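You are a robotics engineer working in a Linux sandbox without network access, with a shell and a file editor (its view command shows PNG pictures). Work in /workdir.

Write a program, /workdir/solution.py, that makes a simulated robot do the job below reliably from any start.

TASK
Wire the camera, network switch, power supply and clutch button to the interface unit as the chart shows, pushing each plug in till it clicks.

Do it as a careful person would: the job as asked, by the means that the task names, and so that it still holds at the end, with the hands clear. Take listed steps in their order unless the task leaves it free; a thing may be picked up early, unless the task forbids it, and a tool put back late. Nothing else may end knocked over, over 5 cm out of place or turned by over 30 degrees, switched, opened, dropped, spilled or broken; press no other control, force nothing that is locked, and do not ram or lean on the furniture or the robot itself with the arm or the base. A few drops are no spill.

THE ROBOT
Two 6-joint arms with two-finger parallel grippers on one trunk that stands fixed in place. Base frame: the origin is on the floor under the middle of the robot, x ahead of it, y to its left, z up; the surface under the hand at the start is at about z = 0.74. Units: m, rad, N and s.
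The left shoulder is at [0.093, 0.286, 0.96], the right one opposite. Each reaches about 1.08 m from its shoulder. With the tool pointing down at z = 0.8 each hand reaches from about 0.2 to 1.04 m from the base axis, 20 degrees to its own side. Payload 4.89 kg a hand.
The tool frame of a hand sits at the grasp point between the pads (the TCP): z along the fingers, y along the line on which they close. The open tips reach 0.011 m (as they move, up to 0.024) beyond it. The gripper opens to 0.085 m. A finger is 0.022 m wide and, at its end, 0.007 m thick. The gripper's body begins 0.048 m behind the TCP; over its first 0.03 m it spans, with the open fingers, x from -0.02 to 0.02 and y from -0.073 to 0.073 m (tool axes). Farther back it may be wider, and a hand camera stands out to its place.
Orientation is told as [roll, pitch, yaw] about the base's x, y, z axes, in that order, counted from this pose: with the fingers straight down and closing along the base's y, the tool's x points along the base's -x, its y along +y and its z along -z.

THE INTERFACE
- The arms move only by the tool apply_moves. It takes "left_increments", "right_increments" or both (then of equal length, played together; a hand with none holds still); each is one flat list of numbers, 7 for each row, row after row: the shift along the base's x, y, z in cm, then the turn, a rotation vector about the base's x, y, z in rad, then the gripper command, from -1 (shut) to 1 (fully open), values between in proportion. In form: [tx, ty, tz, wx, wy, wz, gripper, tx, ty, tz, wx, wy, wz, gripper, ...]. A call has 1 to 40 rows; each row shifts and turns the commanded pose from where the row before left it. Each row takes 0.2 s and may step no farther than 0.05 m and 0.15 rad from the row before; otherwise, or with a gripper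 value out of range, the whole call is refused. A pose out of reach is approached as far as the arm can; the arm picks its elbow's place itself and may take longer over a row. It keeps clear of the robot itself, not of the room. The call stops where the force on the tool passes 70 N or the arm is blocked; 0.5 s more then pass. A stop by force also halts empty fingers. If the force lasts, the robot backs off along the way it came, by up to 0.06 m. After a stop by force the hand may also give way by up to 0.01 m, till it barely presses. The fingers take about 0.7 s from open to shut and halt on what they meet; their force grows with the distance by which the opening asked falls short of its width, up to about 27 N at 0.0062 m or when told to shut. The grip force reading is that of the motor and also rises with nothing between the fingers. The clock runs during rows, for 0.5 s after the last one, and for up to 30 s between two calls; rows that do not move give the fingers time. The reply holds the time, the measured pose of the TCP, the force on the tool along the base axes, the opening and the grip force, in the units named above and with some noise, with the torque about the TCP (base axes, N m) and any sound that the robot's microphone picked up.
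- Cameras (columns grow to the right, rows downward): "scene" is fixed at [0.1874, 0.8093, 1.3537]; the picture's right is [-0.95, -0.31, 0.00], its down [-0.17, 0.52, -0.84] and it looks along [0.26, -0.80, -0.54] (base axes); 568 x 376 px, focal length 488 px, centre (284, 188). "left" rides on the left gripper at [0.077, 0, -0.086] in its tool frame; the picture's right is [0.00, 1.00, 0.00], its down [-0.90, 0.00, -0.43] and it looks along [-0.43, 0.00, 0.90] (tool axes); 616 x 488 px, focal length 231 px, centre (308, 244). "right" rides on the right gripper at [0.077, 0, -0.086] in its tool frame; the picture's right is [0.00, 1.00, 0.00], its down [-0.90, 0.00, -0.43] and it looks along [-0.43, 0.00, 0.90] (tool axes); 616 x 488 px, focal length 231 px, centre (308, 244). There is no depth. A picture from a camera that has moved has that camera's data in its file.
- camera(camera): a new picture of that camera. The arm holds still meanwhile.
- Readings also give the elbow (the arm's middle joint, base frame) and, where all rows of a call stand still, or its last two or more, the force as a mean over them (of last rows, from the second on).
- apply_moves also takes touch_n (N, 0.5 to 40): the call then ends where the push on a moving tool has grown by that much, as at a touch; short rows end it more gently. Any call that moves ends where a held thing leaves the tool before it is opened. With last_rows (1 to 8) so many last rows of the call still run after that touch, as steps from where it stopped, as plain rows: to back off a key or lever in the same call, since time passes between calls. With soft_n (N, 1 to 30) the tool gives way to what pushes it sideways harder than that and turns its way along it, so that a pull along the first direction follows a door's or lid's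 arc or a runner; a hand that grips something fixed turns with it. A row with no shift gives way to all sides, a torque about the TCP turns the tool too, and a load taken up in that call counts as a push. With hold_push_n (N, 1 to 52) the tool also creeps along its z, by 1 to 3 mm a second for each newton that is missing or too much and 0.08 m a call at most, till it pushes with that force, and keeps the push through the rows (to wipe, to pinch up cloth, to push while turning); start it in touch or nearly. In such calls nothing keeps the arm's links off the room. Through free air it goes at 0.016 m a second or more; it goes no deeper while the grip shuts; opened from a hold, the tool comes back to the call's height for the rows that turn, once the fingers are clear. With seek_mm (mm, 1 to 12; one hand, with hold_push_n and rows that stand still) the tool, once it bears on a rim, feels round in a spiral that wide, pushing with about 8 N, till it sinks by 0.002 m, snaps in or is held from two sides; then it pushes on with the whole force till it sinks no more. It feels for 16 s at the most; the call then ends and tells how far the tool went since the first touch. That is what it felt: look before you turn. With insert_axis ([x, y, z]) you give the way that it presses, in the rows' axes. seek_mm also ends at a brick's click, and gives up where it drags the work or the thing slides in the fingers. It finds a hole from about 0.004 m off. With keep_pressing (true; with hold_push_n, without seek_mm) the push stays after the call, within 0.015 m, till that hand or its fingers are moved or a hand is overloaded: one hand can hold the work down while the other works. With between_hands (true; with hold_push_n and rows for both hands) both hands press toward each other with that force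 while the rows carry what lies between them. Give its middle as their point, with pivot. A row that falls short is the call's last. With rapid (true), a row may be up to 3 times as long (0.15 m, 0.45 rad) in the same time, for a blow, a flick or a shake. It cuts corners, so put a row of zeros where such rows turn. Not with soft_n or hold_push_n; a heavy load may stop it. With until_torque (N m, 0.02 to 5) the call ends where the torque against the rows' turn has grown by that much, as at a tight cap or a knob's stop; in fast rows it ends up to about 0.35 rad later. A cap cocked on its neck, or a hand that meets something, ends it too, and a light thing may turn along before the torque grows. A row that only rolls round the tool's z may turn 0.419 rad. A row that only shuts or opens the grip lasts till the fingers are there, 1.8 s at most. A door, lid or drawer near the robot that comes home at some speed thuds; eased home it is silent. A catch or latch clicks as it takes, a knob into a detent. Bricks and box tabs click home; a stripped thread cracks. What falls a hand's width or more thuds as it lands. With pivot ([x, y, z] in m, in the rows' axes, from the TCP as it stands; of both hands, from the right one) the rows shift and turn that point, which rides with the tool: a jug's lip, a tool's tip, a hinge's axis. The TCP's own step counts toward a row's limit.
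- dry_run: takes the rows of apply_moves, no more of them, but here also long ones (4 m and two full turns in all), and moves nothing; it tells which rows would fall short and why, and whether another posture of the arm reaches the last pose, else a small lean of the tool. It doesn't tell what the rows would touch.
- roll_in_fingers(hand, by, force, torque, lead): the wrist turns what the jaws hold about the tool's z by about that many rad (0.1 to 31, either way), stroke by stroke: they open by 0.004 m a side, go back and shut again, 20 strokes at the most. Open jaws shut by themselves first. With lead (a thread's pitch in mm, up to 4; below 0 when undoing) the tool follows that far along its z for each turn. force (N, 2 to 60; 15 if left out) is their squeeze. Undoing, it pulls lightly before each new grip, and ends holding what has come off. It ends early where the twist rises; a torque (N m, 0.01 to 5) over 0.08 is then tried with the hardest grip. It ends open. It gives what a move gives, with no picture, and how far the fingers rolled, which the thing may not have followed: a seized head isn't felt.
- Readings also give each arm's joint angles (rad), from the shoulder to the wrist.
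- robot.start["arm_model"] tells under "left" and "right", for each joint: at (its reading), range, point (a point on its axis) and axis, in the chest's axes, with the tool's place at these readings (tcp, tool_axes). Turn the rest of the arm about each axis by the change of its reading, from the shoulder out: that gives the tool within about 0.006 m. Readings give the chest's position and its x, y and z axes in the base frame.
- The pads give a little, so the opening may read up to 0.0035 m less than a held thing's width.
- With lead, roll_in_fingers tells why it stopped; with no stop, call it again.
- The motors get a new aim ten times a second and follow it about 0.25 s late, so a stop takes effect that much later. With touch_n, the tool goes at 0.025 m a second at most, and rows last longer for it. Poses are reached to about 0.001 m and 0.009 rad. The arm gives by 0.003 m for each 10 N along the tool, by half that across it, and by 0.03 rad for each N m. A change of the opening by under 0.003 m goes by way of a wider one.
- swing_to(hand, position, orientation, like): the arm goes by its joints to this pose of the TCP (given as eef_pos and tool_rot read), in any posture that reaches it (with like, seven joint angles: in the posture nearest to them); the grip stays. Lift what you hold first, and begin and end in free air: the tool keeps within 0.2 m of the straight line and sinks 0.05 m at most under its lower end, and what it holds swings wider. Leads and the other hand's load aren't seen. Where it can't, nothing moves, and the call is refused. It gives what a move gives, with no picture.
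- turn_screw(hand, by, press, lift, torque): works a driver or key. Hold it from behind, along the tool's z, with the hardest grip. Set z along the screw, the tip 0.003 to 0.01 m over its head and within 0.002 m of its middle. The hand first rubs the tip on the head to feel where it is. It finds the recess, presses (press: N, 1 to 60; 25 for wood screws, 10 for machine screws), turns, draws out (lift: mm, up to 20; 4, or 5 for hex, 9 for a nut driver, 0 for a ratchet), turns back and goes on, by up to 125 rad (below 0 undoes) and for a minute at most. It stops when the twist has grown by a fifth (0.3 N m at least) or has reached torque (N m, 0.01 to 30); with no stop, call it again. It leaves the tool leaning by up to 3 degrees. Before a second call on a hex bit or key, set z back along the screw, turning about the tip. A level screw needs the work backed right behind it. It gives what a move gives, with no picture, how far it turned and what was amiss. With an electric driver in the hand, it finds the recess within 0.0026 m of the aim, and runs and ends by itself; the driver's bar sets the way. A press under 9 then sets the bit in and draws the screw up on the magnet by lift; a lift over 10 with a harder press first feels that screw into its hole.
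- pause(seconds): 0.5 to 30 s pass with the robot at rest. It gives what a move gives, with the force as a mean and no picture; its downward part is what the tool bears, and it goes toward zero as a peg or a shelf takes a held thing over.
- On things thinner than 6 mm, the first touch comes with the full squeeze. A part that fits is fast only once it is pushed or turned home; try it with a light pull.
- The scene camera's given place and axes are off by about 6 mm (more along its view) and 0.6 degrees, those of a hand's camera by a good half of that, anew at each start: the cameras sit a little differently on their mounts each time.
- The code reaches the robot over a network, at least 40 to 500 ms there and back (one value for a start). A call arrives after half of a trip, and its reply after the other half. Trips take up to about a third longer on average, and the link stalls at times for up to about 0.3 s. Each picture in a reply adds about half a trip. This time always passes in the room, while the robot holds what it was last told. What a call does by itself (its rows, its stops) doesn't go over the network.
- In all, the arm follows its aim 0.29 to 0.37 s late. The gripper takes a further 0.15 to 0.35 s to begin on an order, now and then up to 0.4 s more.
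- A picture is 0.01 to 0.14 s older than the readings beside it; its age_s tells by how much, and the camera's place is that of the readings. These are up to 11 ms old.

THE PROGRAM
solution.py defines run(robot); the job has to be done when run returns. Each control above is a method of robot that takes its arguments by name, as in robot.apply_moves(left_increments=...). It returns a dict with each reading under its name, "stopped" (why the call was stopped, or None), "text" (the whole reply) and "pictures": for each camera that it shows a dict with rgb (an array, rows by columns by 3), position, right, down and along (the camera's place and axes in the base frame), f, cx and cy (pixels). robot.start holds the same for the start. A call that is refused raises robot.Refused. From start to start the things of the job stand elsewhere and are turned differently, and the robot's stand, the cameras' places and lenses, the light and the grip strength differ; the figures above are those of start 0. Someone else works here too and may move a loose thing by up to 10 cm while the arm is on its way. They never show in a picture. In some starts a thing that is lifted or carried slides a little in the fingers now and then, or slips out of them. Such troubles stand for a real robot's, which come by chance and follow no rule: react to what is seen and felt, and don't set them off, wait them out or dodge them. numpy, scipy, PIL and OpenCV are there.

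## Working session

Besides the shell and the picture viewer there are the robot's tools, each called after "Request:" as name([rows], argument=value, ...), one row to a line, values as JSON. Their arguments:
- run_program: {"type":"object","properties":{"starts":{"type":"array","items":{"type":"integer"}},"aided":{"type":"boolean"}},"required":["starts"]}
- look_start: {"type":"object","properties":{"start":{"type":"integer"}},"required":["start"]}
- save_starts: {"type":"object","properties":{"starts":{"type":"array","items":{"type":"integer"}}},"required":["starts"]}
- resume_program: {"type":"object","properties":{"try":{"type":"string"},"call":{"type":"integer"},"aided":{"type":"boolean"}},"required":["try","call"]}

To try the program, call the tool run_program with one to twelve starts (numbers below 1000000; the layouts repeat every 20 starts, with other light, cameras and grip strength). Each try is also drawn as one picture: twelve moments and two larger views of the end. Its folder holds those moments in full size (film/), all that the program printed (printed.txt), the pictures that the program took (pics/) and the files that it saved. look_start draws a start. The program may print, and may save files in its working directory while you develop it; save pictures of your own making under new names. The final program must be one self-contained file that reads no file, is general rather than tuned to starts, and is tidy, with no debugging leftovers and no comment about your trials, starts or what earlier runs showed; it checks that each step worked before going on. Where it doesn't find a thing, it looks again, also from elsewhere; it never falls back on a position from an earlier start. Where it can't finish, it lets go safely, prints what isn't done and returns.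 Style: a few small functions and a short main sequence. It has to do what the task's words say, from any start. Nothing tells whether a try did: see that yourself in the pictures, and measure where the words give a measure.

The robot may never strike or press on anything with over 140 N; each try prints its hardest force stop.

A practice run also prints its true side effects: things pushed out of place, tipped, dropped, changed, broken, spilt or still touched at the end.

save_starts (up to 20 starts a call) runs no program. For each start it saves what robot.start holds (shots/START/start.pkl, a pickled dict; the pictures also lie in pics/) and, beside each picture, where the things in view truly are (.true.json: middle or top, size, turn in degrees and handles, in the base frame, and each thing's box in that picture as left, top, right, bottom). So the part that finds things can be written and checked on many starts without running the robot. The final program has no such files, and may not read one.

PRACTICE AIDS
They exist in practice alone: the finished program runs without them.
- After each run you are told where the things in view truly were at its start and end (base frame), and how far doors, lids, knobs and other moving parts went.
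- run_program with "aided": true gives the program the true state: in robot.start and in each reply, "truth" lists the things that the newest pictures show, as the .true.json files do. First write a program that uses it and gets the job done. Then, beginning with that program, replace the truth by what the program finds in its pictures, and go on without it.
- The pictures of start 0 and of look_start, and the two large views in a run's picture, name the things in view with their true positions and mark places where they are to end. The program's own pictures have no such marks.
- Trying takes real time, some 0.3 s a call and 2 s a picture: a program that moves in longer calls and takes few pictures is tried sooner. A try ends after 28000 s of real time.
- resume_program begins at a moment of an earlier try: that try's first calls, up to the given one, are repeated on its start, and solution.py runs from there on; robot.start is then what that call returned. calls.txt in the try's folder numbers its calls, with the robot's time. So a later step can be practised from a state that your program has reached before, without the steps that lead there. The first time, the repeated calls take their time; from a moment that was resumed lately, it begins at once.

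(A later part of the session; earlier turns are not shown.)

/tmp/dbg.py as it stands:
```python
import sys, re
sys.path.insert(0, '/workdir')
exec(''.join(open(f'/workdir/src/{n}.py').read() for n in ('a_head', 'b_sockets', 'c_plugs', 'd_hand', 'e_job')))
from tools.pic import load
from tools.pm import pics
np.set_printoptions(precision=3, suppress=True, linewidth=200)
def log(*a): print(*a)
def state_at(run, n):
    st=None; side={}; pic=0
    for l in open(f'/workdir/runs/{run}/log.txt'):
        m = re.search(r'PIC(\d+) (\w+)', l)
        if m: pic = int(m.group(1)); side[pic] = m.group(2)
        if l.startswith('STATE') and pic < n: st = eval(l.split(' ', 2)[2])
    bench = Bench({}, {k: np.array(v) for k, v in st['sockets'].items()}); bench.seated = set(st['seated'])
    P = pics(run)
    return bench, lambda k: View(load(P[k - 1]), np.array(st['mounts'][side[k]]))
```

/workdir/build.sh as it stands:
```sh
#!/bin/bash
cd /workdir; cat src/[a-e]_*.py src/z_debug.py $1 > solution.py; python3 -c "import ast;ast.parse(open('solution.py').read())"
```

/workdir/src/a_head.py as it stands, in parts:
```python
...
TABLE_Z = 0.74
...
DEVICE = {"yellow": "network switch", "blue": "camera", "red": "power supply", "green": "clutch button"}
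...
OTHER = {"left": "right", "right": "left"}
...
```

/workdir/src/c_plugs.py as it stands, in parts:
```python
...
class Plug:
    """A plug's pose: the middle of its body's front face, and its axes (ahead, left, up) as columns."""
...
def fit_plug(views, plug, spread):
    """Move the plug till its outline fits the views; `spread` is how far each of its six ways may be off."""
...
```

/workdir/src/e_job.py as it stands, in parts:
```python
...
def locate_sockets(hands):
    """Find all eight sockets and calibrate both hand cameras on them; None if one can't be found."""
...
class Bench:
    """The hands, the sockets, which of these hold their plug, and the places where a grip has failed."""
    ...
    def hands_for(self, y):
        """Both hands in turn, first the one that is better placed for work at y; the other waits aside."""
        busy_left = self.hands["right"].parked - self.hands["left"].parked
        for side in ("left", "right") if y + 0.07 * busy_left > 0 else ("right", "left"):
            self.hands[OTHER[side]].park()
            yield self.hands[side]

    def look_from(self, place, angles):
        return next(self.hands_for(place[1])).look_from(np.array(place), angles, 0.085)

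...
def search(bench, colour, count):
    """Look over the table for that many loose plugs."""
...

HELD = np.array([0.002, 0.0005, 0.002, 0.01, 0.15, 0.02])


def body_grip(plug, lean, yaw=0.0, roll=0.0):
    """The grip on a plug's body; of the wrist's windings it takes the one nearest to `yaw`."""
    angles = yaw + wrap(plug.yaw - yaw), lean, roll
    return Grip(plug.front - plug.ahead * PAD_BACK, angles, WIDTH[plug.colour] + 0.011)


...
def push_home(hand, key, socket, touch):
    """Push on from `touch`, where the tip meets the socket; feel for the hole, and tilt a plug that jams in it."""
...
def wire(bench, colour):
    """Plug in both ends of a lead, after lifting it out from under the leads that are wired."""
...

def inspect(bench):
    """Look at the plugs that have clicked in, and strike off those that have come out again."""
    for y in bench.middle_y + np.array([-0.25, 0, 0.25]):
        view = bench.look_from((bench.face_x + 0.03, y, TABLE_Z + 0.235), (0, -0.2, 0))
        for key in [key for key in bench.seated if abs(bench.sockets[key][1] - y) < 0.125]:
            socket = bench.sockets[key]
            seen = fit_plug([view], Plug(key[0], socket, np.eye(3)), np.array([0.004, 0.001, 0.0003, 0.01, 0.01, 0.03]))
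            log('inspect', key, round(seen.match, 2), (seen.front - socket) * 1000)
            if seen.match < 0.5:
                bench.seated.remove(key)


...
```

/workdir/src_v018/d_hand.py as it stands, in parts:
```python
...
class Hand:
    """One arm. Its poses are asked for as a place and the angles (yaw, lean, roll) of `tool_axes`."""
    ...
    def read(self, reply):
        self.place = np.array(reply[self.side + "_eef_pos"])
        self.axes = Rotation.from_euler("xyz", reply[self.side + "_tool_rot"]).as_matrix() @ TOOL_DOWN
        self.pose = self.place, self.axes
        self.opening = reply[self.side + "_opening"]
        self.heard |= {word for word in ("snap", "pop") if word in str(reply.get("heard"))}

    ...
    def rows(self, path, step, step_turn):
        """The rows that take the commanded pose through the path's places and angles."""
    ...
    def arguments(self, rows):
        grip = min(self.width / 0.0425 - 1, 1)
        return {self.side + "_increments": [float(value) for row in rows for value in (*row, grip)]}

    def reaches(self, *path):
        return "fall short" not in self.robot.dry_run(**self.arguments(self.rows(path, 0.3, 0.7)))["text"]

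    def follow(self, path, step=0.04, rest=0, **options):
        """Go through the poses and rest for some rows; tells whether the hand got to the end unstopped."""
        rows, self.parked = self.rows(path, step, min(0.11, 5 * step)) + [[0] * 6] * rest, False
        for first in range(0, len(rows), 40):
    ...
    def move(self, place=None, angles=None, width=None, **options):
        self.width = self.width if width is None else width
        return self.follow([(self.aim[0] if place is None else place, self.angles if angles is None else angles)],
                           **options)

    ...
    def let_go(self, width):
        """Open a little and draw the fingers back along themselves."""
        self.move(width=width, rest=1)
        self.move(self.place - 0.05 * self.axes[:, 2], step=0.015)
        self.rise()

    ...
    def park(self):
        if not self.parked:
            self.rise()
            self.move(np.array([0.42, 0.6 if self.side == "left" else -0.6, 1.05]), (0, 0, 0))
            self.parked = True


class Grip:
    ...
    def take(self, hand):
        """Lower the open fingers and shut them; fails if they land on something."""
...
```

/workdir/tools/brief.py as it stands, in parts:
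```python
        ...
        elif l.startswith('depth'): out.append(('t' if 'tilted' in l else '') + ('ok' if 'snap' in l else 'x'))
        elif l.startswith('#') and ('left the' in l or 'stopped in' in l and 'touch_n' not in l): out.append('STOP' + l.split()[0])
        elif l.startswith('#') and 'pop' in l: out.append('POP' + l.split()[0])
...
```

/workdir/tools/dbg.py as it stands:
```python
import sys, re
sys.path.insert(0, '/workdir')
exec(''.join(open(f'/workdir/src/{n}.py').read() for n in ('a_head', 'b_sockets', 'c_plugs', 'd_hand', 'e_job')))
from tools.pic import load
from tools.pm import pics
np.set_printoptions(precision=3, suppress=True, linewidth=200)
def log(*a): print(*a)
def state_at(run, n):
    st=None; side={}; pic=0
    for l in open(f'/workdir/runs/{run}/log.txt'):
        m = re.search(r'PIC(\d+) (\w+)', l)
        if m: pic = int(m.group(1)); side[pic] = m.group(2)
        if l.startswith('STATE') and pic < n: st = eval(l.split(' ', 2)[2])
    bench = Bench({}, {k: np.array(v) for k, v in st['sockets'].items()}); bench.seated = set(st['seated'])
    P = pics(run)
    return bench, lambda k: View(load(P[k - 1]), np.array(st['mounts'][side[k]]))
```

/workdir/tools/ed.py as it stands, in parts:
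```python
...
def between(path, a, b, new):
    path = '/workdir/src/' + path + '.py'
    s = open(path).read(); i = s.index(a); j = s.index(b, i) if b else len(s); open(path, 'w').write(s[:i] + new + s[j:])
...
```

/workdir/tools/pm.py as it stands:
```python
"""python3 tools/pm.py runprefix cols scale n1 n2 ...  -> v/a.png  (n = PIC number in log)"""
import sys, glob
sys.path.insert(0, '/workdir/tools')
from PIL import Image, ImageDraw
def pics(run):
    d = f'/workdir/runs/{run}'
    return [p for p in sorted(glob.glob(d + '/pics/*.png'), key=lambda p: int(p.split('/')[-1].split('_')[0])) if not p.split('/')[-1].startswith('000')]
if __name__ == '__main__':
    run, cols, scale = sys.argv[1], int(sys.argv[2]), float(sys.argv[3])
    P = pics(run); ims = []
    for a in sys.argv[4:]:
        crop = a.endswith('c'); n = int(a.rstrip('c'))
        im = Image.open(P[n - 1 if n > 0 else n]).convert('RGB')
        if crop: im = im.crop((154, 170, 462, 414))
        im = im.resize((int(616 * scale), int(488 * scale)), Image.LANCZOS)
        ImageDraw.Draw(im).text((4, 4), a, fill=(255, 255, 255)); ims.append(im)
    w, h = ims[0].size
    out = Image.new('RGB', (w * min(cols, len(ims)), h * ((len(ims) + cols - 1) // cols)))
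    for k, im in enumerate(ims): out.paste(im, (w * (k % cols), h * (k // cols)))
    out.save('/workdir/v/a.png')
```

Request:
resume_program(try="018_start5", call=112, aided=true)

```text
start 5: the program ran to its end; ended at 387 s after 70 calls; force stops 0; side effects: none; picture: runs/020_start5/film.png
truly, at the start (base frame, m): blue lead middle [0.366, -0.222, 0.743]; blue plug middle [0.425, -0.069, 0.747], turned -12.0 degrees; blue plug middle [0.376, -0.059, 0.747], turned -12.0 degrees; yellow lead middle [0.557, -0.173, 0.743]; yellow plug middle [0.541, -0.037, 0.747], turned 22.0 degrees; yellow plug middle [0.494, -0.056, 0.747], turned 22.0 degrees; red lead middle [0.377, 0.229, 0.743]; red plug middle [0.414, 0.1, 0.747], turned -175.0 degrees; red plug middle [0.364, 0.095, 0.747], turned -175.0 degrees; green lead middle [0.446, 0.396, 0.743]; green plug middle [0.558, 0.274, 0.747], turned -146.0 degrees; green plug middle [0.516, 0.246, 0.747], turned -146.0 degrees; thumb nut middle [0.58, -0.48, 0.747], turned -90.0 degrees; gear cover middle [0.68, -0.49, 0.76], turned -90.0 degrees; wiring chart middle [0.912, 0.025, 0.873], turned -91.0 degrees
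truly, at the end (base frame, m): blue lead middle [0.461, 0.272, 0.762]; blue plug middle [0.599, 0.125, 0.78], turned -88.0 degrees; blue plug middle [0.599, 0.425, 0.781], turned -90.0 degrees; yellow lead middle [0.487, 0.237, 0.761]; yellow plug middle [0.601, 0.178, 0.781], turned -90.0 degrees; yellow plug middle [0.601, 0.3, 0.78], turned -90.0 degrees; red lead middle [0.379, 0.229, 0.743]; red plug middle [0.411, 0.1, 0.747], turned -173.0 degrees; red plug middle [0.368, 0.096, 0.747], turned 180.0 degrees; green lead middle [0.447, 0.396, 0.743]; green plug middle [0.558, 0.274, 0.747], turned -146.0 degrees; green plug middle [0.517, 0.246, 0.747], turned -146.0 degrees; toothed slide middle [0.425, -0.651, 0.76], turned -90.0 degrees; new pinion middle [0.45, -0.55, 0.751], turned -90.0 degrees; thumb nut middle [0.58, -0.54, 0.747], turned -90.0 degrees; toothed slide middle [0.435, -0.769, 0.76], turned 90.0 degrees
Not plugged: {('green', 'device'), ('green', 'unit'), ('red', 'device'), ('red', 'unit')}
```

```bash
cd /workdir && ls runs | tail -4; sed -n 108,115p runs/018_start5/calls.txt
```

```text
018_start5
018_start9
019_start5
020_start5
108 197.5 s apply_moves
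109 205.3 s apply_moves
110 206.8 s apply_moves
111 208.2 s apply_moves
112 209.2 s apply_moves
113 210.9 s apply_moves
114 211.0 s camera
115 217.1 s apply_moves
```

```bash
cd /workdir && ls runs/019_start5; cat runs/019_start5/printed.txt 2>/dev/null | tail -5; grep -v STATE runs/020_start5/log.txt | sed -e 's/  */ /g' | cut -c1-170 | sed -n '10,36p'; python3 tools/brief.py 020; python3 tools/pm.py 020_start5 3 0.8 5 6 7 8 10 11
```

```text
calls.txt
film
film.png
log.txt
pics
printed.txt
solution.py
Not plugged: {('green', 'unit'), ('red', 'device'), ('red', 'unit'), ('green', 'device')}
#10 PIC4 left
===== found blue 0 of 1
#11 t246/283 l n5 [0.4847, 0.129, 0.9792] [-0.004, 0.004, -0.002] F [0.65, 0.33, 0.01] op 0.0849 
#12 PIC5 left
-- traced from socket 51 (array([0.3256, 0.0069, 0.743 ]), np.float64(-0.8000000000000008))
-- drag left [0.3471 0.0029 0.743 ] [0.4 0. 0. ] 3 0 46
#14 t249/288 l n6 [0.347, 0.0032, 0.899] [0.002, 0.004, 0.401] F [0.6, -0.2, 1.2] op 0.0187 
#15 t251/290 l n8 [0.3464, 0.0045, 0.7849] [0.0, 0.007, 0.4] F [-0.2, 0.8, -0.4] op 0.0187 
#16 t252/291 l n1 [0.3465, 0.0038, 0.7838] [0.0, 0.007, 0.4] F [1.0, -0.1, -0.2] op 0.0187 
#17 t253/291 l n1 [0.3475, 0.0028, 0.7836] [0.0, 0.007, 0.4] F [0.1, -1.0, 0.1] op 0.0187 
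#18 t255/294 l n6 [0.3469, 0.0027, 0.7642] [0.0, 0.005, 0.399] F [0.6, 1.0, 0.5] op 0.0187 {'touch_n': 4} stopped in row 6 (left hand): the force on the tool changed by a
#19 t257/296 l n2 [0.3468, 0.0028, 0.7643] [0.0, 0.007, 0.4] F [-0.2, 0.66, 0.34] op 0.0029 
#20 t258/299 l n2 [0.347, 0.0031, 0.7827] [0.0, 0.005, 0.4] F [0.4, 0.5, -0.7] op 0.0029 
#21 t266/318 l n40 [0.4639, 0.12, 0.8939] [0.0, 0.007, 0.4] F [-0.2, 0.6, -0.6] op 0.0029 {'touch_n': 4}
#22 t275/337 l n40 [0.5795, 0.2351, 1.0055] [0.0, 0.007, 0.4] F [0.1, -0.2, -1.2] op 0.0029 {'touch_n': 4}
#23 t284/355 l n40 [0.5074, 0.0632, 0.9387] [0.0, 0.005, 0.4] F [-0.1, 0.2, 0.0] op 0.0029 {'touch_n': 4}
#24 t293/375 l n40 [0.4527, -0.0819, 0.8413] [0.0, 0.005, 0.4] F [1.3, -0.5, -0.4] op 0.0029 {'touch_n': 4}
#25 t295/382 l n10 [0.4562, -0.0967, 0.7943] [0.0, 0.005, 0.4] F [0.2, 0.8, -0.1] op 0.0029 {'touch_n': 4}
-- moved True
#26 PIC6 scene
#27 t297/387 l n2 [0.4562, -0.0967, 0.7944] [0.0, 0.005, 0.4] F [0.26, 0.14, -0.19] op 0.0176 
#28 t298/391 l n4 [0.4584, -0.0971, 0.8477] [0.0, 0.005, 0.4] F [0.6, 0.3, 0.4] op 0.0176 
#29 t299/393 l n2 [0.4511, -0.0978, 0.9028] [-0.002, 0.005, 0.4] F [0.6, 0.2, 0.7] op 0.0176 
#30 t302/396 l n8 [0.4966, 0.098, 0.9638] [0.002, 0.003, -0.003] F [-0.04, 0.72, 0.3] op 0.085 
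#31 PIC7 left
 ?survey blue at [0.3893 0.1491 0.747 ] yaw 93 pitch 0.0 m 0.91 ERR [ 0.1 -0.3 -0. ] yaw 0 true tilt 90 z [0.74, 0.754]
 bend [0.3893 0.1496 0.747 ] 3.749999999999999
5 |B: lost4 R Bd8 d Pd11 STOP#67 ok
```

View /workdir/v/a.png

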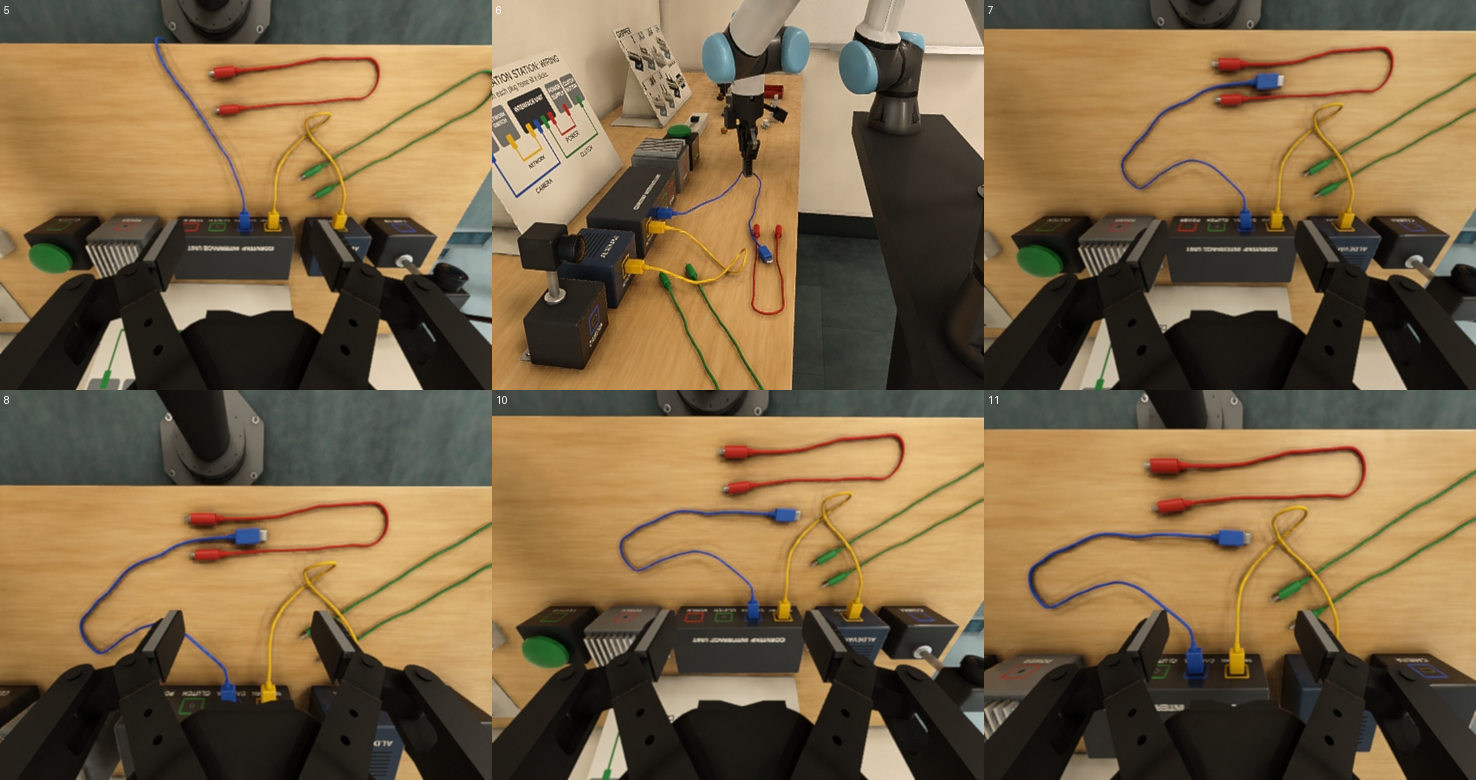

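```bash
cd /workdir && cat runs/01[78]_start*/log.txt | grep "^inspect" | python3 -c "
import sys,re,numpy as np,collections
d=collections.defaultdict(list)
for l in sys.stdin:
    k=l.split(')')[0][9:]; r=l.split(')')[1]; m=float(r.split()[0]); v=np.array(r.split('[')[1].split(']')[0].split(),float); d[k].append([m,*v])
for k,v in sorted(d.items()):
    v=np.array(v); print(k,len(v),'match',v[:,0].min(),'x',v[:,1].min().round(1),v[:,1].mean().round(1),v[:,1].max().round(1))
"; grep -h "^depth" runs/018_start*/log.txt | wc -l; grep -c "sightings" runs/018_start*/log.txt | tr '\n' ' '; grep -hE "^#[0-9]+ .*(thud|crack|pop|click)" runs/01[78]_start*/log.txt | cut -c1-200 | head
```

```text
'blue', 'device' 24 match 0.83 x -1.1 0.1 1.1
'blue', 'unit' 26 match 0.85 x -1.0 0.4 1.3
'green', 'device' 25 match 0.84 x -0.1 0.9 1.8
'green', 'unit' 25 match 0.85 x -0.3 1.1 1.7
'red', 'device' 26 match 0.85 x -0.9 0.3 1.0
'red', 'unit' 25 match 0.87 x -0.1 0.7 1.5
'yellow', 'device' 21 match 0.88 x -1.9 -0.5 0.4
'yellow', 'unit' 25 match 0.85 x -2.2 -0.2 0.9
133
runs/018_start0/log.txt:4 runs/018_start10/log.txt:4 runs/018_start11/log.txt:4 runs/018_start12/log.txt:4 runs/018_start13/log.txt:4 runs/018_start14/log.txt:4 runs/018_start15/log.txt:4 runs/018_start17/log.txt:4 runs/018_start2/log.txt:4 runs/018_start4/log.txt:4 runs/018_start5/log.txt:4 runs/018_start9/log.txt:4 
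```

```bash
cd /workdir && python3 - <<'E'
from tools.ed import *
between(J, 'def inspect(bench):', None, '''def press_in(bench, plug, key):
    """Push a plug that has crept out of its socket home again."""
    hand, grip = next(bench.hands_for(plug.middle[1])), body_grip(plug, 0.32)
    log('-- reseat', key)
    hand.move(*grip.above, grip.width)
    if grip.take(hand):
        push_home(hand, key, bench.sockets[key], hand.place + bench.sockets[key] - plug.tip)
    hand.let_go(grip.width)


def inspect(bench):
    """Look at the seated plugs, strike off those that are gone, and press in loose ones; tells whether all sit."""
    loose = []
    for y in bench.middle_y + np.array([-0.25, 0, 0.25]):
        view = bench.look_from((bench.face_x + 0.03, y, TABLE_Z + 0.235), (0, -0.2, 0))
        for key in [key for key in bench.seated if abs(bench.sockets[key][1] - y) < 0.125]:
            seen = fit_plug([view], Plug(key[0], bench.sockets[key], np.eye(3)), SEATED)
            log('inspect', key, round(seen.match, 2), (seen.front - bench.sockets[key]) * 1000)
            if seen.match < 0.6:
                bench.seated.remove(key)
            elif seen.front[0] < bench.sockets[key][0] - 0.004:
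                loose.append((seen, key))
    for plug, key in loose:
        press_in(bench, plug, key)
    return len(bench.seated) == len(bench.sockets) and not loose


ATTEMPTS = 10


def wire_all(bench):
    """Wire every lead, the inner one of each side first; gives the sockets that are left without a plug."""
    for _ in range(3):
        for colour in DEVICE:
            wire(bench, colour)
        if inspect(bench):
            break
    return set(bench.sockets) - bench.seated


def run(robot):
    hands = {side: Hand(robot, side) for side in OTHER}
    sockets = locate_sockets(hands)
    empty = wire_all(Bench(hands, sockets)) if sockets else ()
    for hand in hands.values():
        hand.park()
    if not sockets:
        print("Not done: the sockets could not be found, so nothing is wired.")
    for colour, end in empty:
        print(f"Not done: the {colour} lead is not plugged into the {'interface unit' if end == 'unit' else DEVICE[colour]}.")
''')
sub(J, '''HELD = np.array([0.002, 0.0005, 0.002, 0.01, 0.15, 0.02])
''', '''HELD = np.array([0.002, 0.0005, 0.002, 0.01, 0.15, 0.02])
SEATED = np.array([0.004, 0.001, 0.0003, 0.01, 0.01, 0.03])
''')
sub(D, '''        return "fall short" not in self.robot.dry_run(**self.arguments(self.rows(path, 0.3, 0.7)))["text"]
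''', '''        try:
            return "fall short" not in self.robot.dry_run(**self.arguments(self.rows(path, 0.3, 0.7)))["text"]
        except self.robot.Refused:
            return False
''')
E
./build.sh; cat > /tmp/t4.py <<'E'
exec(open('/workdir/tools/dbg.py').read())
import glob
for d in glob.glob('runs/01[78]_start*'):
    run=d[5:]; pic=0; seen={}
    for l in open(d+'/log.txt'):
        m=re.search(r'PIC(\d+)',l)
        if m: pic=int(m.group(1))
        if l.startswith('inspect'): seen.setdefault(pic,[]).append(eval(l[8:].split(')')[0]+')'))
    for pic,keys in seen.items():
        bench,V=state_at(run,pic); v=V(pic)
        for k,s in bench.sockets.items():
            if k not in keys and abs(s[1]-v.place[1])<0.12:
                p=fit_plug([v],Plug(k[0],s,np.eye(3)),SEATED); print(run,pic,k,round(p.match,2),(p.front-s)*1000)
E
python3 /tmp/t4.py
```

```text
017_start0 80 ('yellow', 'device') 0.0 [0. 0. 0.]
017_start4 117 ('red', 'unit') 0.0 [0. 0. 0.]
017_start4 118 ('yellow', 'device') 0.0 [0. 0. 0.]
017_start12 88 ('yellow', 'unit') 0.0 [0. 0. 0.]
017_start12 89 ('yellow', 'device') 0.0 [0. 0. 0.]
017_start11 102 ('green', 'device') 0.0 [0. 0. 0.]
017_start11 103 ('green', 'unit') 0.0 [0. 0. 0.]
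018_start5 116 ('blue', 'device') 0.0 [0. 0. 0.]
018_start5 169 ('blue', 'device') 0.0 [0. 0. 0.]
018_start12 101 ('yellow', 'device') 0.0 [0. 0. 0.]
017_start17 77 ('yellow', 'device') 0.0 [0. 0. 0.]
```

Request:
run_program(starts=[21,22,23,25,26,27,28,31,32,36,38,39], aided=true)

```text
start 21: the program ran to its end; ended at 591 s after 290 calls; force stops 0; side effects: none; picture: runs/021_start21/film.png
truly, at the start (base frame, m): blue lead middle [0.33, -0.316, 0.743]; blue plug middle [0.321, -0.153, 0.747], turned 12.0 degrees; blue plug middle [0.272, -0.163, 0.747], turned 12.0 degrees; yellow lead middle [0.453, -0.258, 0.743]; yellow plug middle [0.463, -0.123, 0.747], turned 6.0 degrees; yellow plug middle [0.413, -0.128, 0.747], turned 6.0 degrees; red lead middle [0.257, 0.122, 0.743]; red plug middle [0.316, 0.003, 0.747], turned -164.0 degrees; red plug middle [0.268, -0.011, 0.747], turned -164.0 degrees; green lead middle [0.322, 0.149, 0.743]; green plug middle [0.412, 0.01, 0.747], turned -156.0 degrees; green plug middle [0.366, -0.011, 0.747], turned -156.0 degrees; wiring chart middle [0.783, -0.171, 0.873], turned -92.0 degrees
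truly, at the end (base frame, m): blue lead middle [0.358, 0.17, 0.754]; blue plug middle [0.499, 0.026, 0.78], turned -90.0 degrees; blue plug middle [0.499, 0.325, 0.78], turned -89.0 degrees; yellow lead middle [0.373, 0.129, 0.759]; yellow plug middle [0.502, 0.078, 0.78], turned -90.0 degrees; yellow plug middle [0.501, 0.2, 0.78], turned -90.0 degrees; red lead middle [0.372, -0.134, 0.759]; red plug middle [0.5, -0.078, 0.78], turned -90.0 degrees; red plug middle [0.5, -0.2, 0.78], turned -90.0 degrees; green lead middle [0.358, -0.177, 0.761]; green plug middle [0.502, -0.325, 0.78], turned 90.0 degrees; green plug middle [0.502, -0.026, 0.78], turned 90.0 degrees; thumb nut middle [0.48, -0.58, 0.747], turned -90.0 degrees; thumb nut middle [0.48, -0.64, 0.747], turned -90.0 degrees; new pinion middle [0.35, -0.65, 0.751], turned -90.0 degrees; gear cover middle [0.58, -0.59, 0.76], turned -90.0 degrees

start 22: the program ran to its end; ended at 803 s after 356 calls; force stops 0; side effects: none; picture: runs/021_start22/film.png
truly, at the start (base frame, m): blue lead middle [0.484, -0.334, 0.743]; blue plug middle [0.427, -0.18, 0.747], turned 28.0 degrees; blue plug middle [0.384, -0.206, 0.747], turned 30.0 degrees; yellow lead middle [0.473, -0.318, 0.745]; yellow plug middle [0.572, -0.225, 0.747], turned -33.0 degrees; yellow plug middle [0.531, -0.195, 0.747], turned -37.0 degrees; red lead middle [0.425, 0.108, 0.743]; red plug middle [0.423, -0.025, 0.747], turned 169.0 degrees; red plug middle [0.374, -0.015, 0.747], turned 168.0 degrees; green lead middle [0.568, 0.072, 0.743]; green plug middle [0.55, -0.097, 0.747], turned 146.0 degrees; green plug middle [0.509, -0.068, 0.747], turned 146.0 degrees; wiring chart middle [0.878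, -0.285, 0.873], turned -95.0 degrees; gear cover middle [0.68, -0.69, 0.76], turned -90.0 degrees; thumb nut middle [0.58, -0.68, 0.747], turned -90.0 degrees
truly, at the end (base frame, m): blue lead middle [0.458, 0.073, 0.754]; blue plug middle [0.599, -0.074, 0.78], turned -91.0 degrees; blue plug middle [0.599, 0.225, 0.78], turned -89.0 degrees; yellow lead middle [0.475, 0.019, 0.765]; yellow plug middle [0.601, -0.022, 0.78], turned -91.0 degrees; yellow plug middle [0.601, 0.1, 0.78], turned -90.0 degrees; red lead middle [0.472, -0.238, 0.758]; red plug middle [0.599, -0.178, 0.781], turned -91.0 degrees; red plug middle [0.6, -0.3, 0.78], turned -90.0 degrees; green lead middle [0.461, -0.296, 0.758]; green plug middle [0.602, -0.126, 0.78], turned -90.0 degrees; green plug middle [0.602, -0.425, 0.78], turned -90.0 degrees; new pinion middle [0.45, -0.75, 0.751], turned -90.0 degrees; thumb nut middle [0.58, -0.68, 0.747], turned -90.0 degrees; thumb nut middle [0.58, -0.74, 0.747], turned -90.0 degrees; toothed slide middle [0.425, -0.851, 0.76], turned -90.0 degrees
truly, parts that move: light switch rocker turns from -7 (shut) to 7 (open) degrees: 7 at the start, 7 to 7 on the way, 7 at the end

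start 23: the program ran to its end; ended at 568 s after 302 calls; force stops 0; side effects: none; picture: runs/021_start23/film.png
truly, at the start (base frame, m): blue lead middle [0.309, -0.261, 0.743]; blue plug middle [0.341, -0.101, 0.747], turned -3.0 degrees; blue plug middle [0.291, -0.099, 0.747], turned -3.0 degrees; yellow lead middle [0.374, -0.14, 0.743]; yellow plug middle [0.389, -0.028, 0.747], turned -26.0 degrees; yellow plug middle [0.344, -0.006, 0.747], turned -26.0 degrees; red lead middle [0.291, 0.229, 0.743]; red plug middle [0.309, 0.096, 0.747], turned 177.0 degrees; red plug middle [0.259, 0.099, 0.747], turned 177.0 degrees; green lead middle [0.391, 0.328, 0.743]; green plug middle [0.447, 0.171, 0.747], turned -169.0 degrees; green plug middle [0.397, 0.162, 0.747], turned -169.0 degrees; light switch rocker middle [0.935, 0.3, 1.123], turned to 7.0 degrees (shut -7.0, open 7.0); wiring chart middle [0.818, 0.023, 0.873], turned -88.0 degrees
truly, at the end (base frame, m): blue lead middle [0.357, 0.224, 0.756]; blue plug middle [0.499, 0.076, 0.78], turned -90.0 degrees; blue plug middle [0.499, 0.374, 0.781], turned -88.0 degrees; yellow lead middle [0.384, 0.156, 0.758]; yellow plug middle [0.501, 0.128, 0.78], turned -91.0 degrees; yellow plug middle [0.501, 0.25, 0.78], turned -90.0 degrees; red lead middle [0.372, -0.087, 0.763]; red plug middle [0.5, -0.15, 0.78], turned 90.0 degrees; red plug middle [0.5, -0.028, 0.78], turned 90.0 degrees; green lead middle [0.357, -0.117, 0.755]; green plug middle [0.502, 0.024, 0.78], turned -90.0 degrees; green plug middle [0.502, -0.275, 0.78], turned -90.0 degrees; thumb nut middle [0.48, -0.59, 0.747], turned -90.0 degrees; new pinion middle [0.35, -0.6, 0.751], turned -90.0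 degrees; thumb nut middle [0.48, -0.53, 0.747], turned -90.0 degrees; toothed slide middle [0.325, -0.701, 0.76], turned -90.0 degrees
truly, parts that move: light switch rocker turns from -7 (shut) to 7 (open) degrees: 7 at the start, 7 to 7 on the way, 7 at the end

start 25: the program ran to its end; ended at 652 s after 329 calls; force stops 0; side effects: none; picture: runs/021_start25/film.png
truly, at the start (base frame, m): blue lead middle [0.366, -0.222, 0.743]; blue plug middle [0.425, -0.069, 0.747], turned -12.0 degrees; blue plug middle [0.376, -0.059, 0.747], turned -12.0 degrees; yellow lead middle [0.557, -0.173, 0.743]; yellow plug middle [0.541, -0.037, 0.747], turned 22.0 degrees; yellow plug middle [0.494, -0.056, 0.747], turned 22.0 degrees; red lead middle [0.377, 0.229, 0.743]; red plug middle [0.414, 0.1, 0.747], turned -175.0 degrees; red plug middle [0.364, 0.095, 0.747], turned -175.0 degrees; green lead middle [0.446, 0.396, 0.743]; green plug middle [0.558, 0.274, 0.747], turned -146.0 degrees; green plug middle [0.516, 0.246, 0.747], turned -146.0 degrees; wiring chart middle [0.912, 0.025, 0.873], turned -91.0 degrees
truly, at the end (base frame, m): blue lead middle [0.462, 0.272, 0.758]; blue plug middle [0.599, 0.126, 0.779], turned -92.0 degrees; blue plug middle [0.599, 0.423, 0.78], turned -86.0 degrees; yellow lead middle [0.49, 0.233, 0.762]; yellow plug middle [0.601, 0.178, 0.78], turned -90.0 degrees; yellow plug middle [0.601, 0.3, 0.78], turned -90.0 degrees; red lead middle [0.473, -0.031, 0.758]; red plug middle [0.599, 0.022, 0.78], turned -91.0 degrees; red plug middle [0.6, -0.1, 0.78], turned -90.0 degrees; green lead middle [0.456, -0.073, 0.757]; green plug middle [0.602, 0.074, 0.78], turned -90.0 degrees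; green plug middle [0.602, -0.225, 0.78], turned -90.0 degrees; toothed slide middle [0.425, -0.651, 0.76], turned -90.0 degrees; new pinion middle [0.45, -0.55, 0.751], turned -90.0 degrees; thumb nut middle [0.58, -0.54, 0.747], turned -90.0 degrees; toothed slide middle [0.435, -0.769, 0.76], turned 90.0 degrees

start 26: the program ran to its end; ended at 821 s after 418 calls; force stops 0; side effects: none; picture: runs/021_start26/film.png
truly, at the start (base frame, m): blue lead middle [0.284, -0.303, 0.743]; blue plug middle [0.346, -0.151, 0.747], turned -13.0 degrees; blue plug middle [0.297, -0.14, 0.747], turned -13.0 degrees; yellow lead middle [0.389, -0.251, 0.743]; yellow plug middle [0.467, -0.14, 0.747], turned -24.0 degrees; yellow plug middle [0.421, -0.12, 0.747], turned -24.0 degrees; red lead middle [0.238, 0.079, 0.738]; red plug middle [0.326, -0.021, 0.747], turned -148.0 degrees; red plug middle [0.283, -0.047, 0.747], turned -148.0 degrees; green lead middle [0.367, 0.134, 0.743]; green plug middle [0.458, -0.006, 0.747], turned -156.0 degrees; green plug middle [0.412, -0.026, 0.747], turned -156.0 degrees; wiring chart middle [0.78, -0.158, 0.873], turned -90.0 degrees
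truly, at the end (base frame, m): blue lead middle [0.358, 0.075, 0.755]; blue plug middle [0.499, -0.073, 0.78], turned -91.0 degrees; blue plug middle [0.499, 0.225, 0.78], turned -88.0 degrees; yellow lead middle [0.376, 0.054, 0.755]; yellow plug middle [0.501, -0.022, 0.78], turned -90.0 degrees; yellow plug middle [0.501, 0.1, 0.78], turned -89.0 degrees; red lead middle [0.372, -0.235, 0.768]; red plug middle [0.5, -0.178, 0.78], turned 93.0 degrees; red plug middle [0.499, -0.3, 0.781], turned -93.0 degrees; green lead middle [0.357, -0.272, 0.755]; green plug middle [0.501, -0.126, 0.78], turned -90.0 degrees; green plug middle [0.502, -0.425, 0.78], turned -90.0 degrees; thumb nut middle [0.48, -0.68, 0.747], turned -90.0 degrees; thumb nut middle [0.48, -0.74, 0.747], turned -90.0 degrees; gear cover middle [0.58, -0.69, 0.76], turned -90.0 degrees; new pinion middle [0.35, -0.75, 0.751], turned -90.0 degrees

start 27: the program ran to its end; ended at 773 s after 336 calls; force stops 0; side effects: none; picture: runs/021_start27/film.png
truly, at the start (base frame, m): blue lead middle [0.382, -0.268, 0.743]; blue plug middle [0.352, -0.107, 0.747], turned 19.0 degrees; blue plug middle [0.305, -0.124, 0.747], turned 19.0 degrees; yellow lead middle [0.331, -0.153, 0.747]; yellow plug middle [0.414, -0.049, 0.747], turned -28.0 degrees; yellow plug middle [0.369, -0.025, 0.747], turned -28.0 degrees; red lead middle [0.26, 0.273, 0.743]; red plug middle [0.314, 0.15, 0.747], turned -167.0 degrees; red plug middle [0.265, 0.139, 0.747], turned -167.0 degrees; green lead middle [0.458, 0.315, 0.743]; green plug middle [0.489, 0.152, 0.747], turned -178.0 degrees; green plug middle [0.439, 0.15, 0.747], turned -178.0 degrees; wiring chart middle [0.764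, 0.028, 0.873], turned -88.0 degrees
truly, at the end (base frame, m): blue lead middle [0.358, 0.222, 0.756]; blue plug middle [0.499, 0.076, 0.78], turned -90.0 degrees; blue plug middle [0.499, 0.375, 0.781], turned -89.0 degrees; yellow lead middle [0.372, 0.194, 0.763]; yellow plug middle [0.501, 0.128, 0.78], turned -90.0 degrees; yellow plug middle [0.501, 0.25, 0.78], turned -90.0 degrees; red lead middle [0.373, -0.096, 0.765]; red plug middle [0.5, -0.15, 0.781], turned 89.0 degrees; red plug middle [0.5, -0.027, 0.78], turned 88.0 degrees; green lead middle [0.358, -0.122, 0.755]; green plug middle [0.502, 0.024, 0.78], turned -90.0 degrees; green plug middle [0.502, -0.275, 0.78], turned -90.0 degrees; thumb nut middle [0.48, -0.59, 0.747], turned -90.0 degrees; new pinion middle [0.35, -0.6, 0.751], turned -90.0 degrees; thumb nut middle [0.48, -0.53, 0.747], turned -90.0 degrees; toothed slide middle [0.325, -0.701, 0.76], turned -90.0 degrees

start 28: the program ran to its end; ended at 682 s after 362 calls; force stops 0; side effects: none; picture: runs/021_start28/film.png
truly, at the start (base frame, m): blue lead middle [0.29, -0.259, 0.743]; blue plug middle [0.348, -0.106, 0.747], turned -12.0 degrees; blue plug middle [0.299, -0.096, 0.747], turned -12.0 degrees; yellow lead middle [0.46, -0.09, 0.743]; yellow plug middle [0.476, 0.044, 0.747], turned 4.0 degrees; yellow plug middle [0.426, 0.041, 0.747], turned 4.0 degrees; red lead middle [0.268, 0.226, 0.743]; red plug middle [0.34, 0.113, 0.747], turned -158.0 degrees; red plug middle [0.293, 0.094, 0.747], turned -158.0 degrees; green lead middle [0.399, 0.344, 0.743]; green plug middle [0.484, 0.202, 0.747], turned -158.0 degrees; green plug middle [0.437, 0.183, 0.747], turned -158.0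 degrees; wiring chart middle [0.783, -0.089, 0.873], turned -96.0 degrees
truly, at the end (base frame, m): blue lead middle [0.358, 0.221, 0.755]; blue plug middle [0.499, 0.076, 0.78], turned -90.0 degrees; blue plug middle [0.5, 0.375, 0.78], turned -90.0 degrees; yellow lead middle [0.372, 0.196, 0.759]; yellow plug middle [0.501, 0.128, 0.78], turned -90.0 degrees; yellow plug middle [0.501, 0.25, 0.78], turned -90.0 degrees; red lead middle [0.373, -0.082, 0.758]; red plug middle [0.5, -0.028, 0.78], turned -90.0 degrees; red plug middle [0.5, -0.15, 0.78], turned -90.0 degrees; green lead middle [0.356, -0.122, 0.757]; green plug middle [0.502, 0.024, 0.78], turned -90.0 degrees; green plug middle [0.502, -0.275, 0.78], turned -90.0 degrees; thumb nut middle [0.48, -0.59, 0.747], turned -90.0 degrees; new pinion middle [0.35, -0.6, 0.751], turned -90.0 degrees; thumb nut middle [0.48, -0.53, 0.747], turned -90.0 degrees; toothed slide middle [0.325, -0.701, 0.76], turned -90.0 degrees

start 31: the program ran to its end; ended at 757 s after 358 calls; force stops 0; side effects: none; picture: runs/021_start31/film.png
truly, at the start (base frame, m): blue lead middle [0.527, -0.259, 0.744]; blue plug middle [0.482, -0.101, 0.747], turned 17.0 degrees; blue plug middle [0.44, -0.123, 0.747], turned 26.0 degrees; yellow lead middle [0.544, -0.219, 0.743]; yellow plug middle [0.611, -0.104, 0.747], turned -13.0 degrees; yellow plug middle [0.565, -0.083, 0.747], turned -19.0 degrees; red lead middle [0.424, 0.147, 0.743]; red plug middle [0.483, 0.027, 0.747], turned -165.0 degrees; red plug middle [0.435, 0.014, 0.747], turned -165.0 degrees; green lead middle [0.563, 0.166, 0.743]; green plug middle [0.609, 0.007, 0.747], turned -173.0 degrees; green plug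 middle [0.559, 0.001, 0.747], turned -173.0 degrees; wiring chart middle [0.961, -0.133, 0.873], turned -90.0 degrees; thumb nut middle [0.63, -0.58, 0.747], turned -90.0 degrees; gear cover middle [0.73, -0.59, 0.76], turned -90.0 degrees
truly, at the end (base frame, m): blue lead middle [0.545, 0.176, 0.76]; blue plug middle [0.649, 0.026, 0.78], turned -90.0 degrees; blue plug middle [0.649, 0.324, 0.78], turned -88.0 degrees; yellow lead middle [0.607, 0.084, 0.77]; yellow plug middle [0.652, 0.2, 0.78], turned -90.0 degrees; yellow plug middle [0.651, 0.078, 0.78], turned -90.0 degrees; red lead middle [0.522, -0.139, 0.758]; red plug middle [0.649, -0.078, 0.781], turned -91.0 degrees; red plug middle [0.65, -0.2, 0.78], turned -90.0 degrees; green lead middle [0.507, -0.172, 0.757]; green plug middle [0.652, -0.026, 0.78], turned -90.0 degrees; green plug middle [0.652, -0.325, 0.78], turned -91.0 degrees; new pinion middle [0.5, -0.65, 0.751], turned -90.0 degrees; toothed slide middle [0.475, -0.751, 0.76], turned -90.0 degrees; thumb nut middle [0.63, -0.58, 0.747], turned -90.0 degrees; thumb nut middle [0.63, -0.64, 0.747], turned -90.0 degrees

start 32: the program ran to its end; ended at 1872 s after 834 calls; force stops 0; side effects: none; picture: runs/021_start32/film.png
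truly, at the start (base frame, m): blue lead middle [0.435, -0.139, 0.743]; blue plug middle [0.382, 0.016, 0.747], turned 28.0 degrees; blue plug middle [0.338, -0.008, 0.747], turned 28.0 degrees; yellow lead middle [0.529, -0.2, 0.75]; yellow plug middle [0.506, -0.064, 0.747], turned 31.0 degrees; yellow plug middle [0.463, -0.09, 0.747], turned 31.0 degrees; red lead middle [0.414, 0.329, 0.743]; red plug middle [0.463, 0.205, 0.747], turned -169.0 degrees; red plug middle [0.414, 0.196, 0.747], turned -169.0 degrees; green lead middle [0.484, 0.212, 0.743]; green plug middle [0.512, 0.045, 0.747], turned 168.0 degrees; green plug middle [0.463, 0.055, 0.747], turned 168.0 degrees; wiring chart middle [0.82, -0.091, 0.873], turned -89.0 degrees
truly, at the end (base frame, m): blue lead middle [0.408, 0.226, 0.754]; blue plug middle [0.548, 0.077, 0.779], turned -94.0 degrees; blue plug middle [0.549, 0.374, 0.78], turned -88.0 degrees; yellow lead middle [0.462, 0.136, 0.779]; yellow plug middle [0.551, 0.25, 0.78], turned -90.0 degrees; yellow plug middle [0.551, 0.128, 0.781], turned 90.0 degrees; red lead middle [0.422, -0.09, 0.758]; red plug middle [0.55, -0.028, 0.78], turned -90.0 degrees; red plug middle [0.55, -0.15, 0.78], turned -90.0 degrees; green lead middle [0.423, -0.11, 0.773]; green plug middle [0.552, 0.024, 0.78], turned -91.0 degrees; green plug middle [0.552, -0.275, 0.78], turned -90.0 degrees; new pinion middle [0.4, -0.6, 0.751], turned -90.0 degrees; toothed slide middle [0.375, -0.701, 0.76], turned -90.0 degrees; thumb nut middle [0.53, -0.59, 0.747], turned -90.0 degrees; thumb nut middle [0.53, -0.53, 0.747], turned -90.0 degrees

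start 36: the program ran to its end; ended at 1385 s after 640 calls; force stops 2, the hardest at 70 N; side effects: none; picture: runs/021_start36/film.png
truly, at the start (base frame, m): blue lead middle [0.276, -0.297, 0.743]; blue plug middle [0.298, -0.135, 0.747], turned 1.0 degrees; blue plug middle [0.248, -0.136, 0.747], turned 1.0 degrees; yellow lead middle [0.417, -0.242, 0.743]; yellow plug middle [0.407, -0.106, 0.747], turned 19.0 degrees; yellow plug middle [0.36, -0.122, 0.747], turned 19.0 degrees; red lead middle [0.239, 0.113, 0.743]; red plug middle [0.255, -0.02, 0.747], turned 176.0 degrees; red plug middle [0.205, -0.016, 0.747], turned 176.0 degrees; green lead middle [0.381, 0.181, 0.743]; green plug middle [0.397, 0.012, 0.747], turned 161.0 degrees; green plug middle [0.349, 0.028, 0.747], turned 161.0 degrees; wiring chart middle [0.741, -0.102, 0.873], turned -86.0 degrees; gear cover middle [0.53, -0.64, 0.76], turned -90.0 degrees
truly, at the end (base frame, m): blue lead middle [0.308, 0.124, 0.754]; blue plug middle [0.449, -0.023, 0.78], turned -92.0 degrees; blue plug middle [0.449, 0.275, 0.78], turned -90.0 degrees; yellow lead middle [0.365, 0.096, 0.775]; yellow plug middle [0.451, 0.15, 0.781], turned 90.0 degrees; yellow plug middle [0.451, 0.028, 0.78], turned 90.0 degrees; red lead middle [0.322, -0.188, 0.758]; red plug middle [0.449, -0.128, 0.78], turned -90.0 degrees; red plug middle [0.45, -0.25, 0.78], turned -91.0 degrees; green lead middle [0.307, -0.234, 0.756]; green plug middle [0.452, -0.076, 0.78], turned -90.0 degrees; green plug middle [0.452, -0.375, 0.78], turned -91.0 degrees; thumb nut middle [0.43, -0.63, 0.747], turned -90.0 degrees; gear cover middle [0.53, -0.64, 0.76], turned -90.0 degrees;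 thumb nut middle [0.43, -0.69, 0.747], turned -90.0 degrees; new pinion middle [0.3, -0.7, 0.751], turned -90.0 degrees

start 38: the program ran to its end; ended at 900 s after 405 calls; force stops 0; side effects: none; picture: runs/021_start38/film.png
truly, at the start (base frame, m): blue lead middle [0.395, -0.224, 0.743]; blue plug middle [0.379, -0.062, 0.747], turned 14.0 degrees; blue plug middle [0.331, -0.074, 0.747], turned 15.0 degrees; yellow lead middle [0.43, -0.325, 0.744]; yellow plug middle [0.515, -0.216, 0.747], turned -27.0 degrees; yellow plug middle [0.459, -0.194, 0.747], turned -27.0 degrees; red lead middle [0.393, 0.184, 0.743]; red plug middle [0.376, 0.052, 0.747], turned 164.0 degrees; red plug middle [0.328, 0.066, 0.747], turned 161.0 degrees; green lead middle [0.466, 0.167, 0.743]; green plug middle [0.47, 0.002, 0.747], turned 178.0 degrees; green plug middle [0.42, 0.007, 0.747], turned 174.0 degrees; gear cover middle [0.63, -0.59, 0.76], turned -90.0 degrees; wiring chart middle [0.825, -0.062, 0.873], turned -96.0 degrees; thumb nut middle [0.53, -0.58, 0.747], turned -90.0 degrees; thumb nut middle [0.53, -0.64, 0.747], turned -90.0 degrees
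truly, at the end (base frame, m): blue lead middle [0.409, 0.176, 0.754]; blue plug middle [0.549, 0.026, 0.78], turned -90.0 degrees; blue plug middle [0.55, 0.325, 0.78], turned -90.0 degrees; yellow lead middle [0.423, 0.132, 0.758]; yellow plug middle [0.551, 0.078, 0.78], turned -90.0 degrees; yellow plug middle [0.551, 0.2, 0.78], turned -90.0 degrees; red lead middle [0.424, -0.147, 0.76]; red plug middle [0.549, -0.078, 0.781], turned -91.0 degrees; red plug middle [0.55, -0.2, 0.78], turned -90.0 degrees; green lead middle [0.407, -0.17, 0.756]; green plug middle [0.552, -0.026, 0.78], turned -90.0 degrees; green plug middle [0.552, -0.325, 0.78], turned -91.0 degrees; new pinion middle [0.4, -0.65, 0.751], turned -90.0 degrees; thumb nut middle [0.53, -0.58, 0.747], turned -90.0 degrees; thumb nut middle [0.53, -0.64, 0.747], turned -90.0 degrees; toothed slide middle [0.375, -0.751, 0.76], turned -90.0 degrees
truly, parts that move: light switch rocker turns from -7 (shut) to 7 (open) degrees: 7 at the start, 7 to 7 on the way, 7 at the end

start 39: the program ran to its end; ended at 659 s after 331 calls; force stops 0; side effects: none; picture: runs/021_start39/film.png
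truly, at the start (base frame, m): blue lead middle [0.412, -0.215, 0.743]; blue plug middle [0.419, -0.051, 0.747], turned 6.0 degrees; blue plug middle [0.369, -0.057, 0.747], turned 6.0 degrees; yellow lead middle [0.52, -0.251, 0.743]; yellow plug middle [0.534, -0.116, 0.747], turned 5.0 degrees; yellow plug middle [0.484, -0.121, 0.747], turned 5.0 degrees; red lead middle [0.376, 0.195, 0.743]; red plug middle [0.447, 0.082, 0.747], turned -158.0 degrees; red plug middle [0.401, 0.063, 0.747], turned -158.0 degrees; green lead middle [0.545, 0.299, 0.743]; green plug middle [0.57, 0.135, 0.747], turned 180.0 degrees; green plug middle [0.519, 0.135, 0.747], turned 180.0 degrees; wiring chart middle [0.867, -0.141, 0.873], turned -95.0 degrees
truly, at the end (base frame, m): blue lead middle [0.459, 0.128, 0.754]; blue plug middle [0.599, -0.024, 0.78], turned -90.0 degrees; blue plug middle [0.6, 0.275, 0.78], turned -90.0 degrees; yellow lead middle [0.473, 0.08, 0.759]; yellow plug middle [0.601, 0.028, 0.78], turned -90.0 degrees; yellow plug middle [0.601, 0.15, 0.78], turned -90.0 degrees; red lead middle [0.472, -0.185, 0.757]; red plug middle [0.599, -0.128, 0.779], turned -90.0 degrees; red plug middle [0.6, -0.25, 0.78], turned -90.0 degrees; green lead middle [0.457, -0.222, 0.756]; green plug middle [0.602, -0.076, 0.78], turned -90.0 degrees; green plug middle [0.602, -0.375, 0.78], turned -91.0 degrees; new pinion middle [0.45, -0.7, 0.751], turned -90.0 degrees; thumb nut middle [0.58, -0.63, 0.747], turned -90.0 degrees; toothed slide middle [0.425, -0.801, 0.76], turned -90.0 degrees; thumb nut middle [0.58, -0.69, 0.747], turned -90.0 degrees
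```

```bash
cd /workdir && cp -r src src_v021 && sed -i "s/'stopped in' in l and 'touch_n' not in l)/'stopped in' in l and 'touch_n' not in l and 'hold_push' not in l)/" tools/brief.py && python3 tools/brief.py 021; grep -E "^#.*stopped in" runs/021_start36/log.txt | grep -vE "touch_n|hold_push" | cut -c1-220
```

```text
21 |Y: Bu21 d Pu24 ok Pd28 ok |B: Pu32 ok Pd36 ok |R: Pu40 ok Pd44 ok |G: L Pu52 ok Pd56 ok
22 |Y: Pu21 ok Pd25 ok |B: L Bu33 d Bu36 d Pu39 ok Pd43 ok |R: L Pu51 ok Pd55 ok |G: L Pu63 ok Pd67 ok
23 |Y: Pu21 ok Pd25 ok |B: Pu29 ok Pd33 ok |R: L Pu41 ok Pd45 ok |G: L Pu53 ok Pd57 ok
25 |Y: Pu21 ok Pd25 ok |B: Pu29 ok lost35 R Pd39 ok |R: L Pu47 ok Pd51 ok |G: L Pu59 ok Pd63 ok
26 OOR#21 |Y: Pu21 ok Bd25 d Bd28 d Bd31 d Pd34 x tx tx tx Pd38 Bd41 d Pd44 x tx tx tok |B: Pu48 ok Pd52 ok |R: Pu56 ok Bd60 d Pd63 ok |G: L Bu71 d Pu74 ok Pd78 ok
27 |Y: Pu21 ok Pd25 ok |B: Bu29 d Bu32 d Pu35 ok Pd39 ok |R: L Pu47 ok Pd51 ok |G: L Pu59 ok Pd63 ok
28 |Y: Bu21 d Bu24 d Pu27 ok Pd31 ok |B: Pu35 ok Bd39 d Pd42 ok |R: L0 L Pu52 ok Pd56 ok |G: L Pu64 x tx tok Pd68 ok
31 |Y: Bu21 d Pu24 ok Pd28 ok |B: L Pu36 ok Bd40 d Pd43 ok |R: Pu47 ok Pd51 ok |G: L Bu59 d Bu62 d Pu65 ok Pd69 ok
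32 |Y: Bu21 d Bu24 STOP#76 d! Pd26 ok Bu30 d Bu33 d Pu36 Bu39 d Bu42 d Bu45 d Pu48 Bu51 d |B: Pu54 ok Pd58 ok |R: L Pu66 ok Pd70 ok |G: L Bu78 d Bu81 d Pu84 ok Bd88 d Pd91 ok |Y: Pu98 Bu101 d Pu104 Bu107 d Pu110 Bu113 d Pu116 Bu119 d Pu122 Bu125 d Bu131 d Bu134 d Bu137 d0 R! Bu141 d0 R! Bu145 d0 R! Bu149 d0 R! Bu153 d0 R Bu157 d Pu160 ok
36 OOR#21 |Y: Bu21 d Bu24 d Pu27 x tx tx tx Bu31 d Bu34 d Pu37 ok Pd41 Bd44 d Pd47 FLIP Bd50 d |B: Bu53 d Pu56 ok Pd60 ok |R: L Pu68 ok Pd72 ok |G: L Bu80 d Pu83 ok Pd87 ok |Y: Bd94 d Pd97 Bd100 d Pd103 Bd106 d Pd109 Bd112 d Pd115 ok
38 |Y: Pu21 ok Bd25 d Bd28 d Bd31 d Bd34 d Pd37 ok |B: Pu41 Bu44 d Pu47 ok Pd51 ok |R: L Pu59 ok Bd63 d Pd66 ok |G: L Pu74 ok Pd78 ok
39 |Y: Pu21 ok Bd25 d Pd28 ok |B: Pu32 ok Pd36 ok |R: L Pu44 ok Pd48 ok |G: L Bu56 d Pu59 ok Pd63 ok
```

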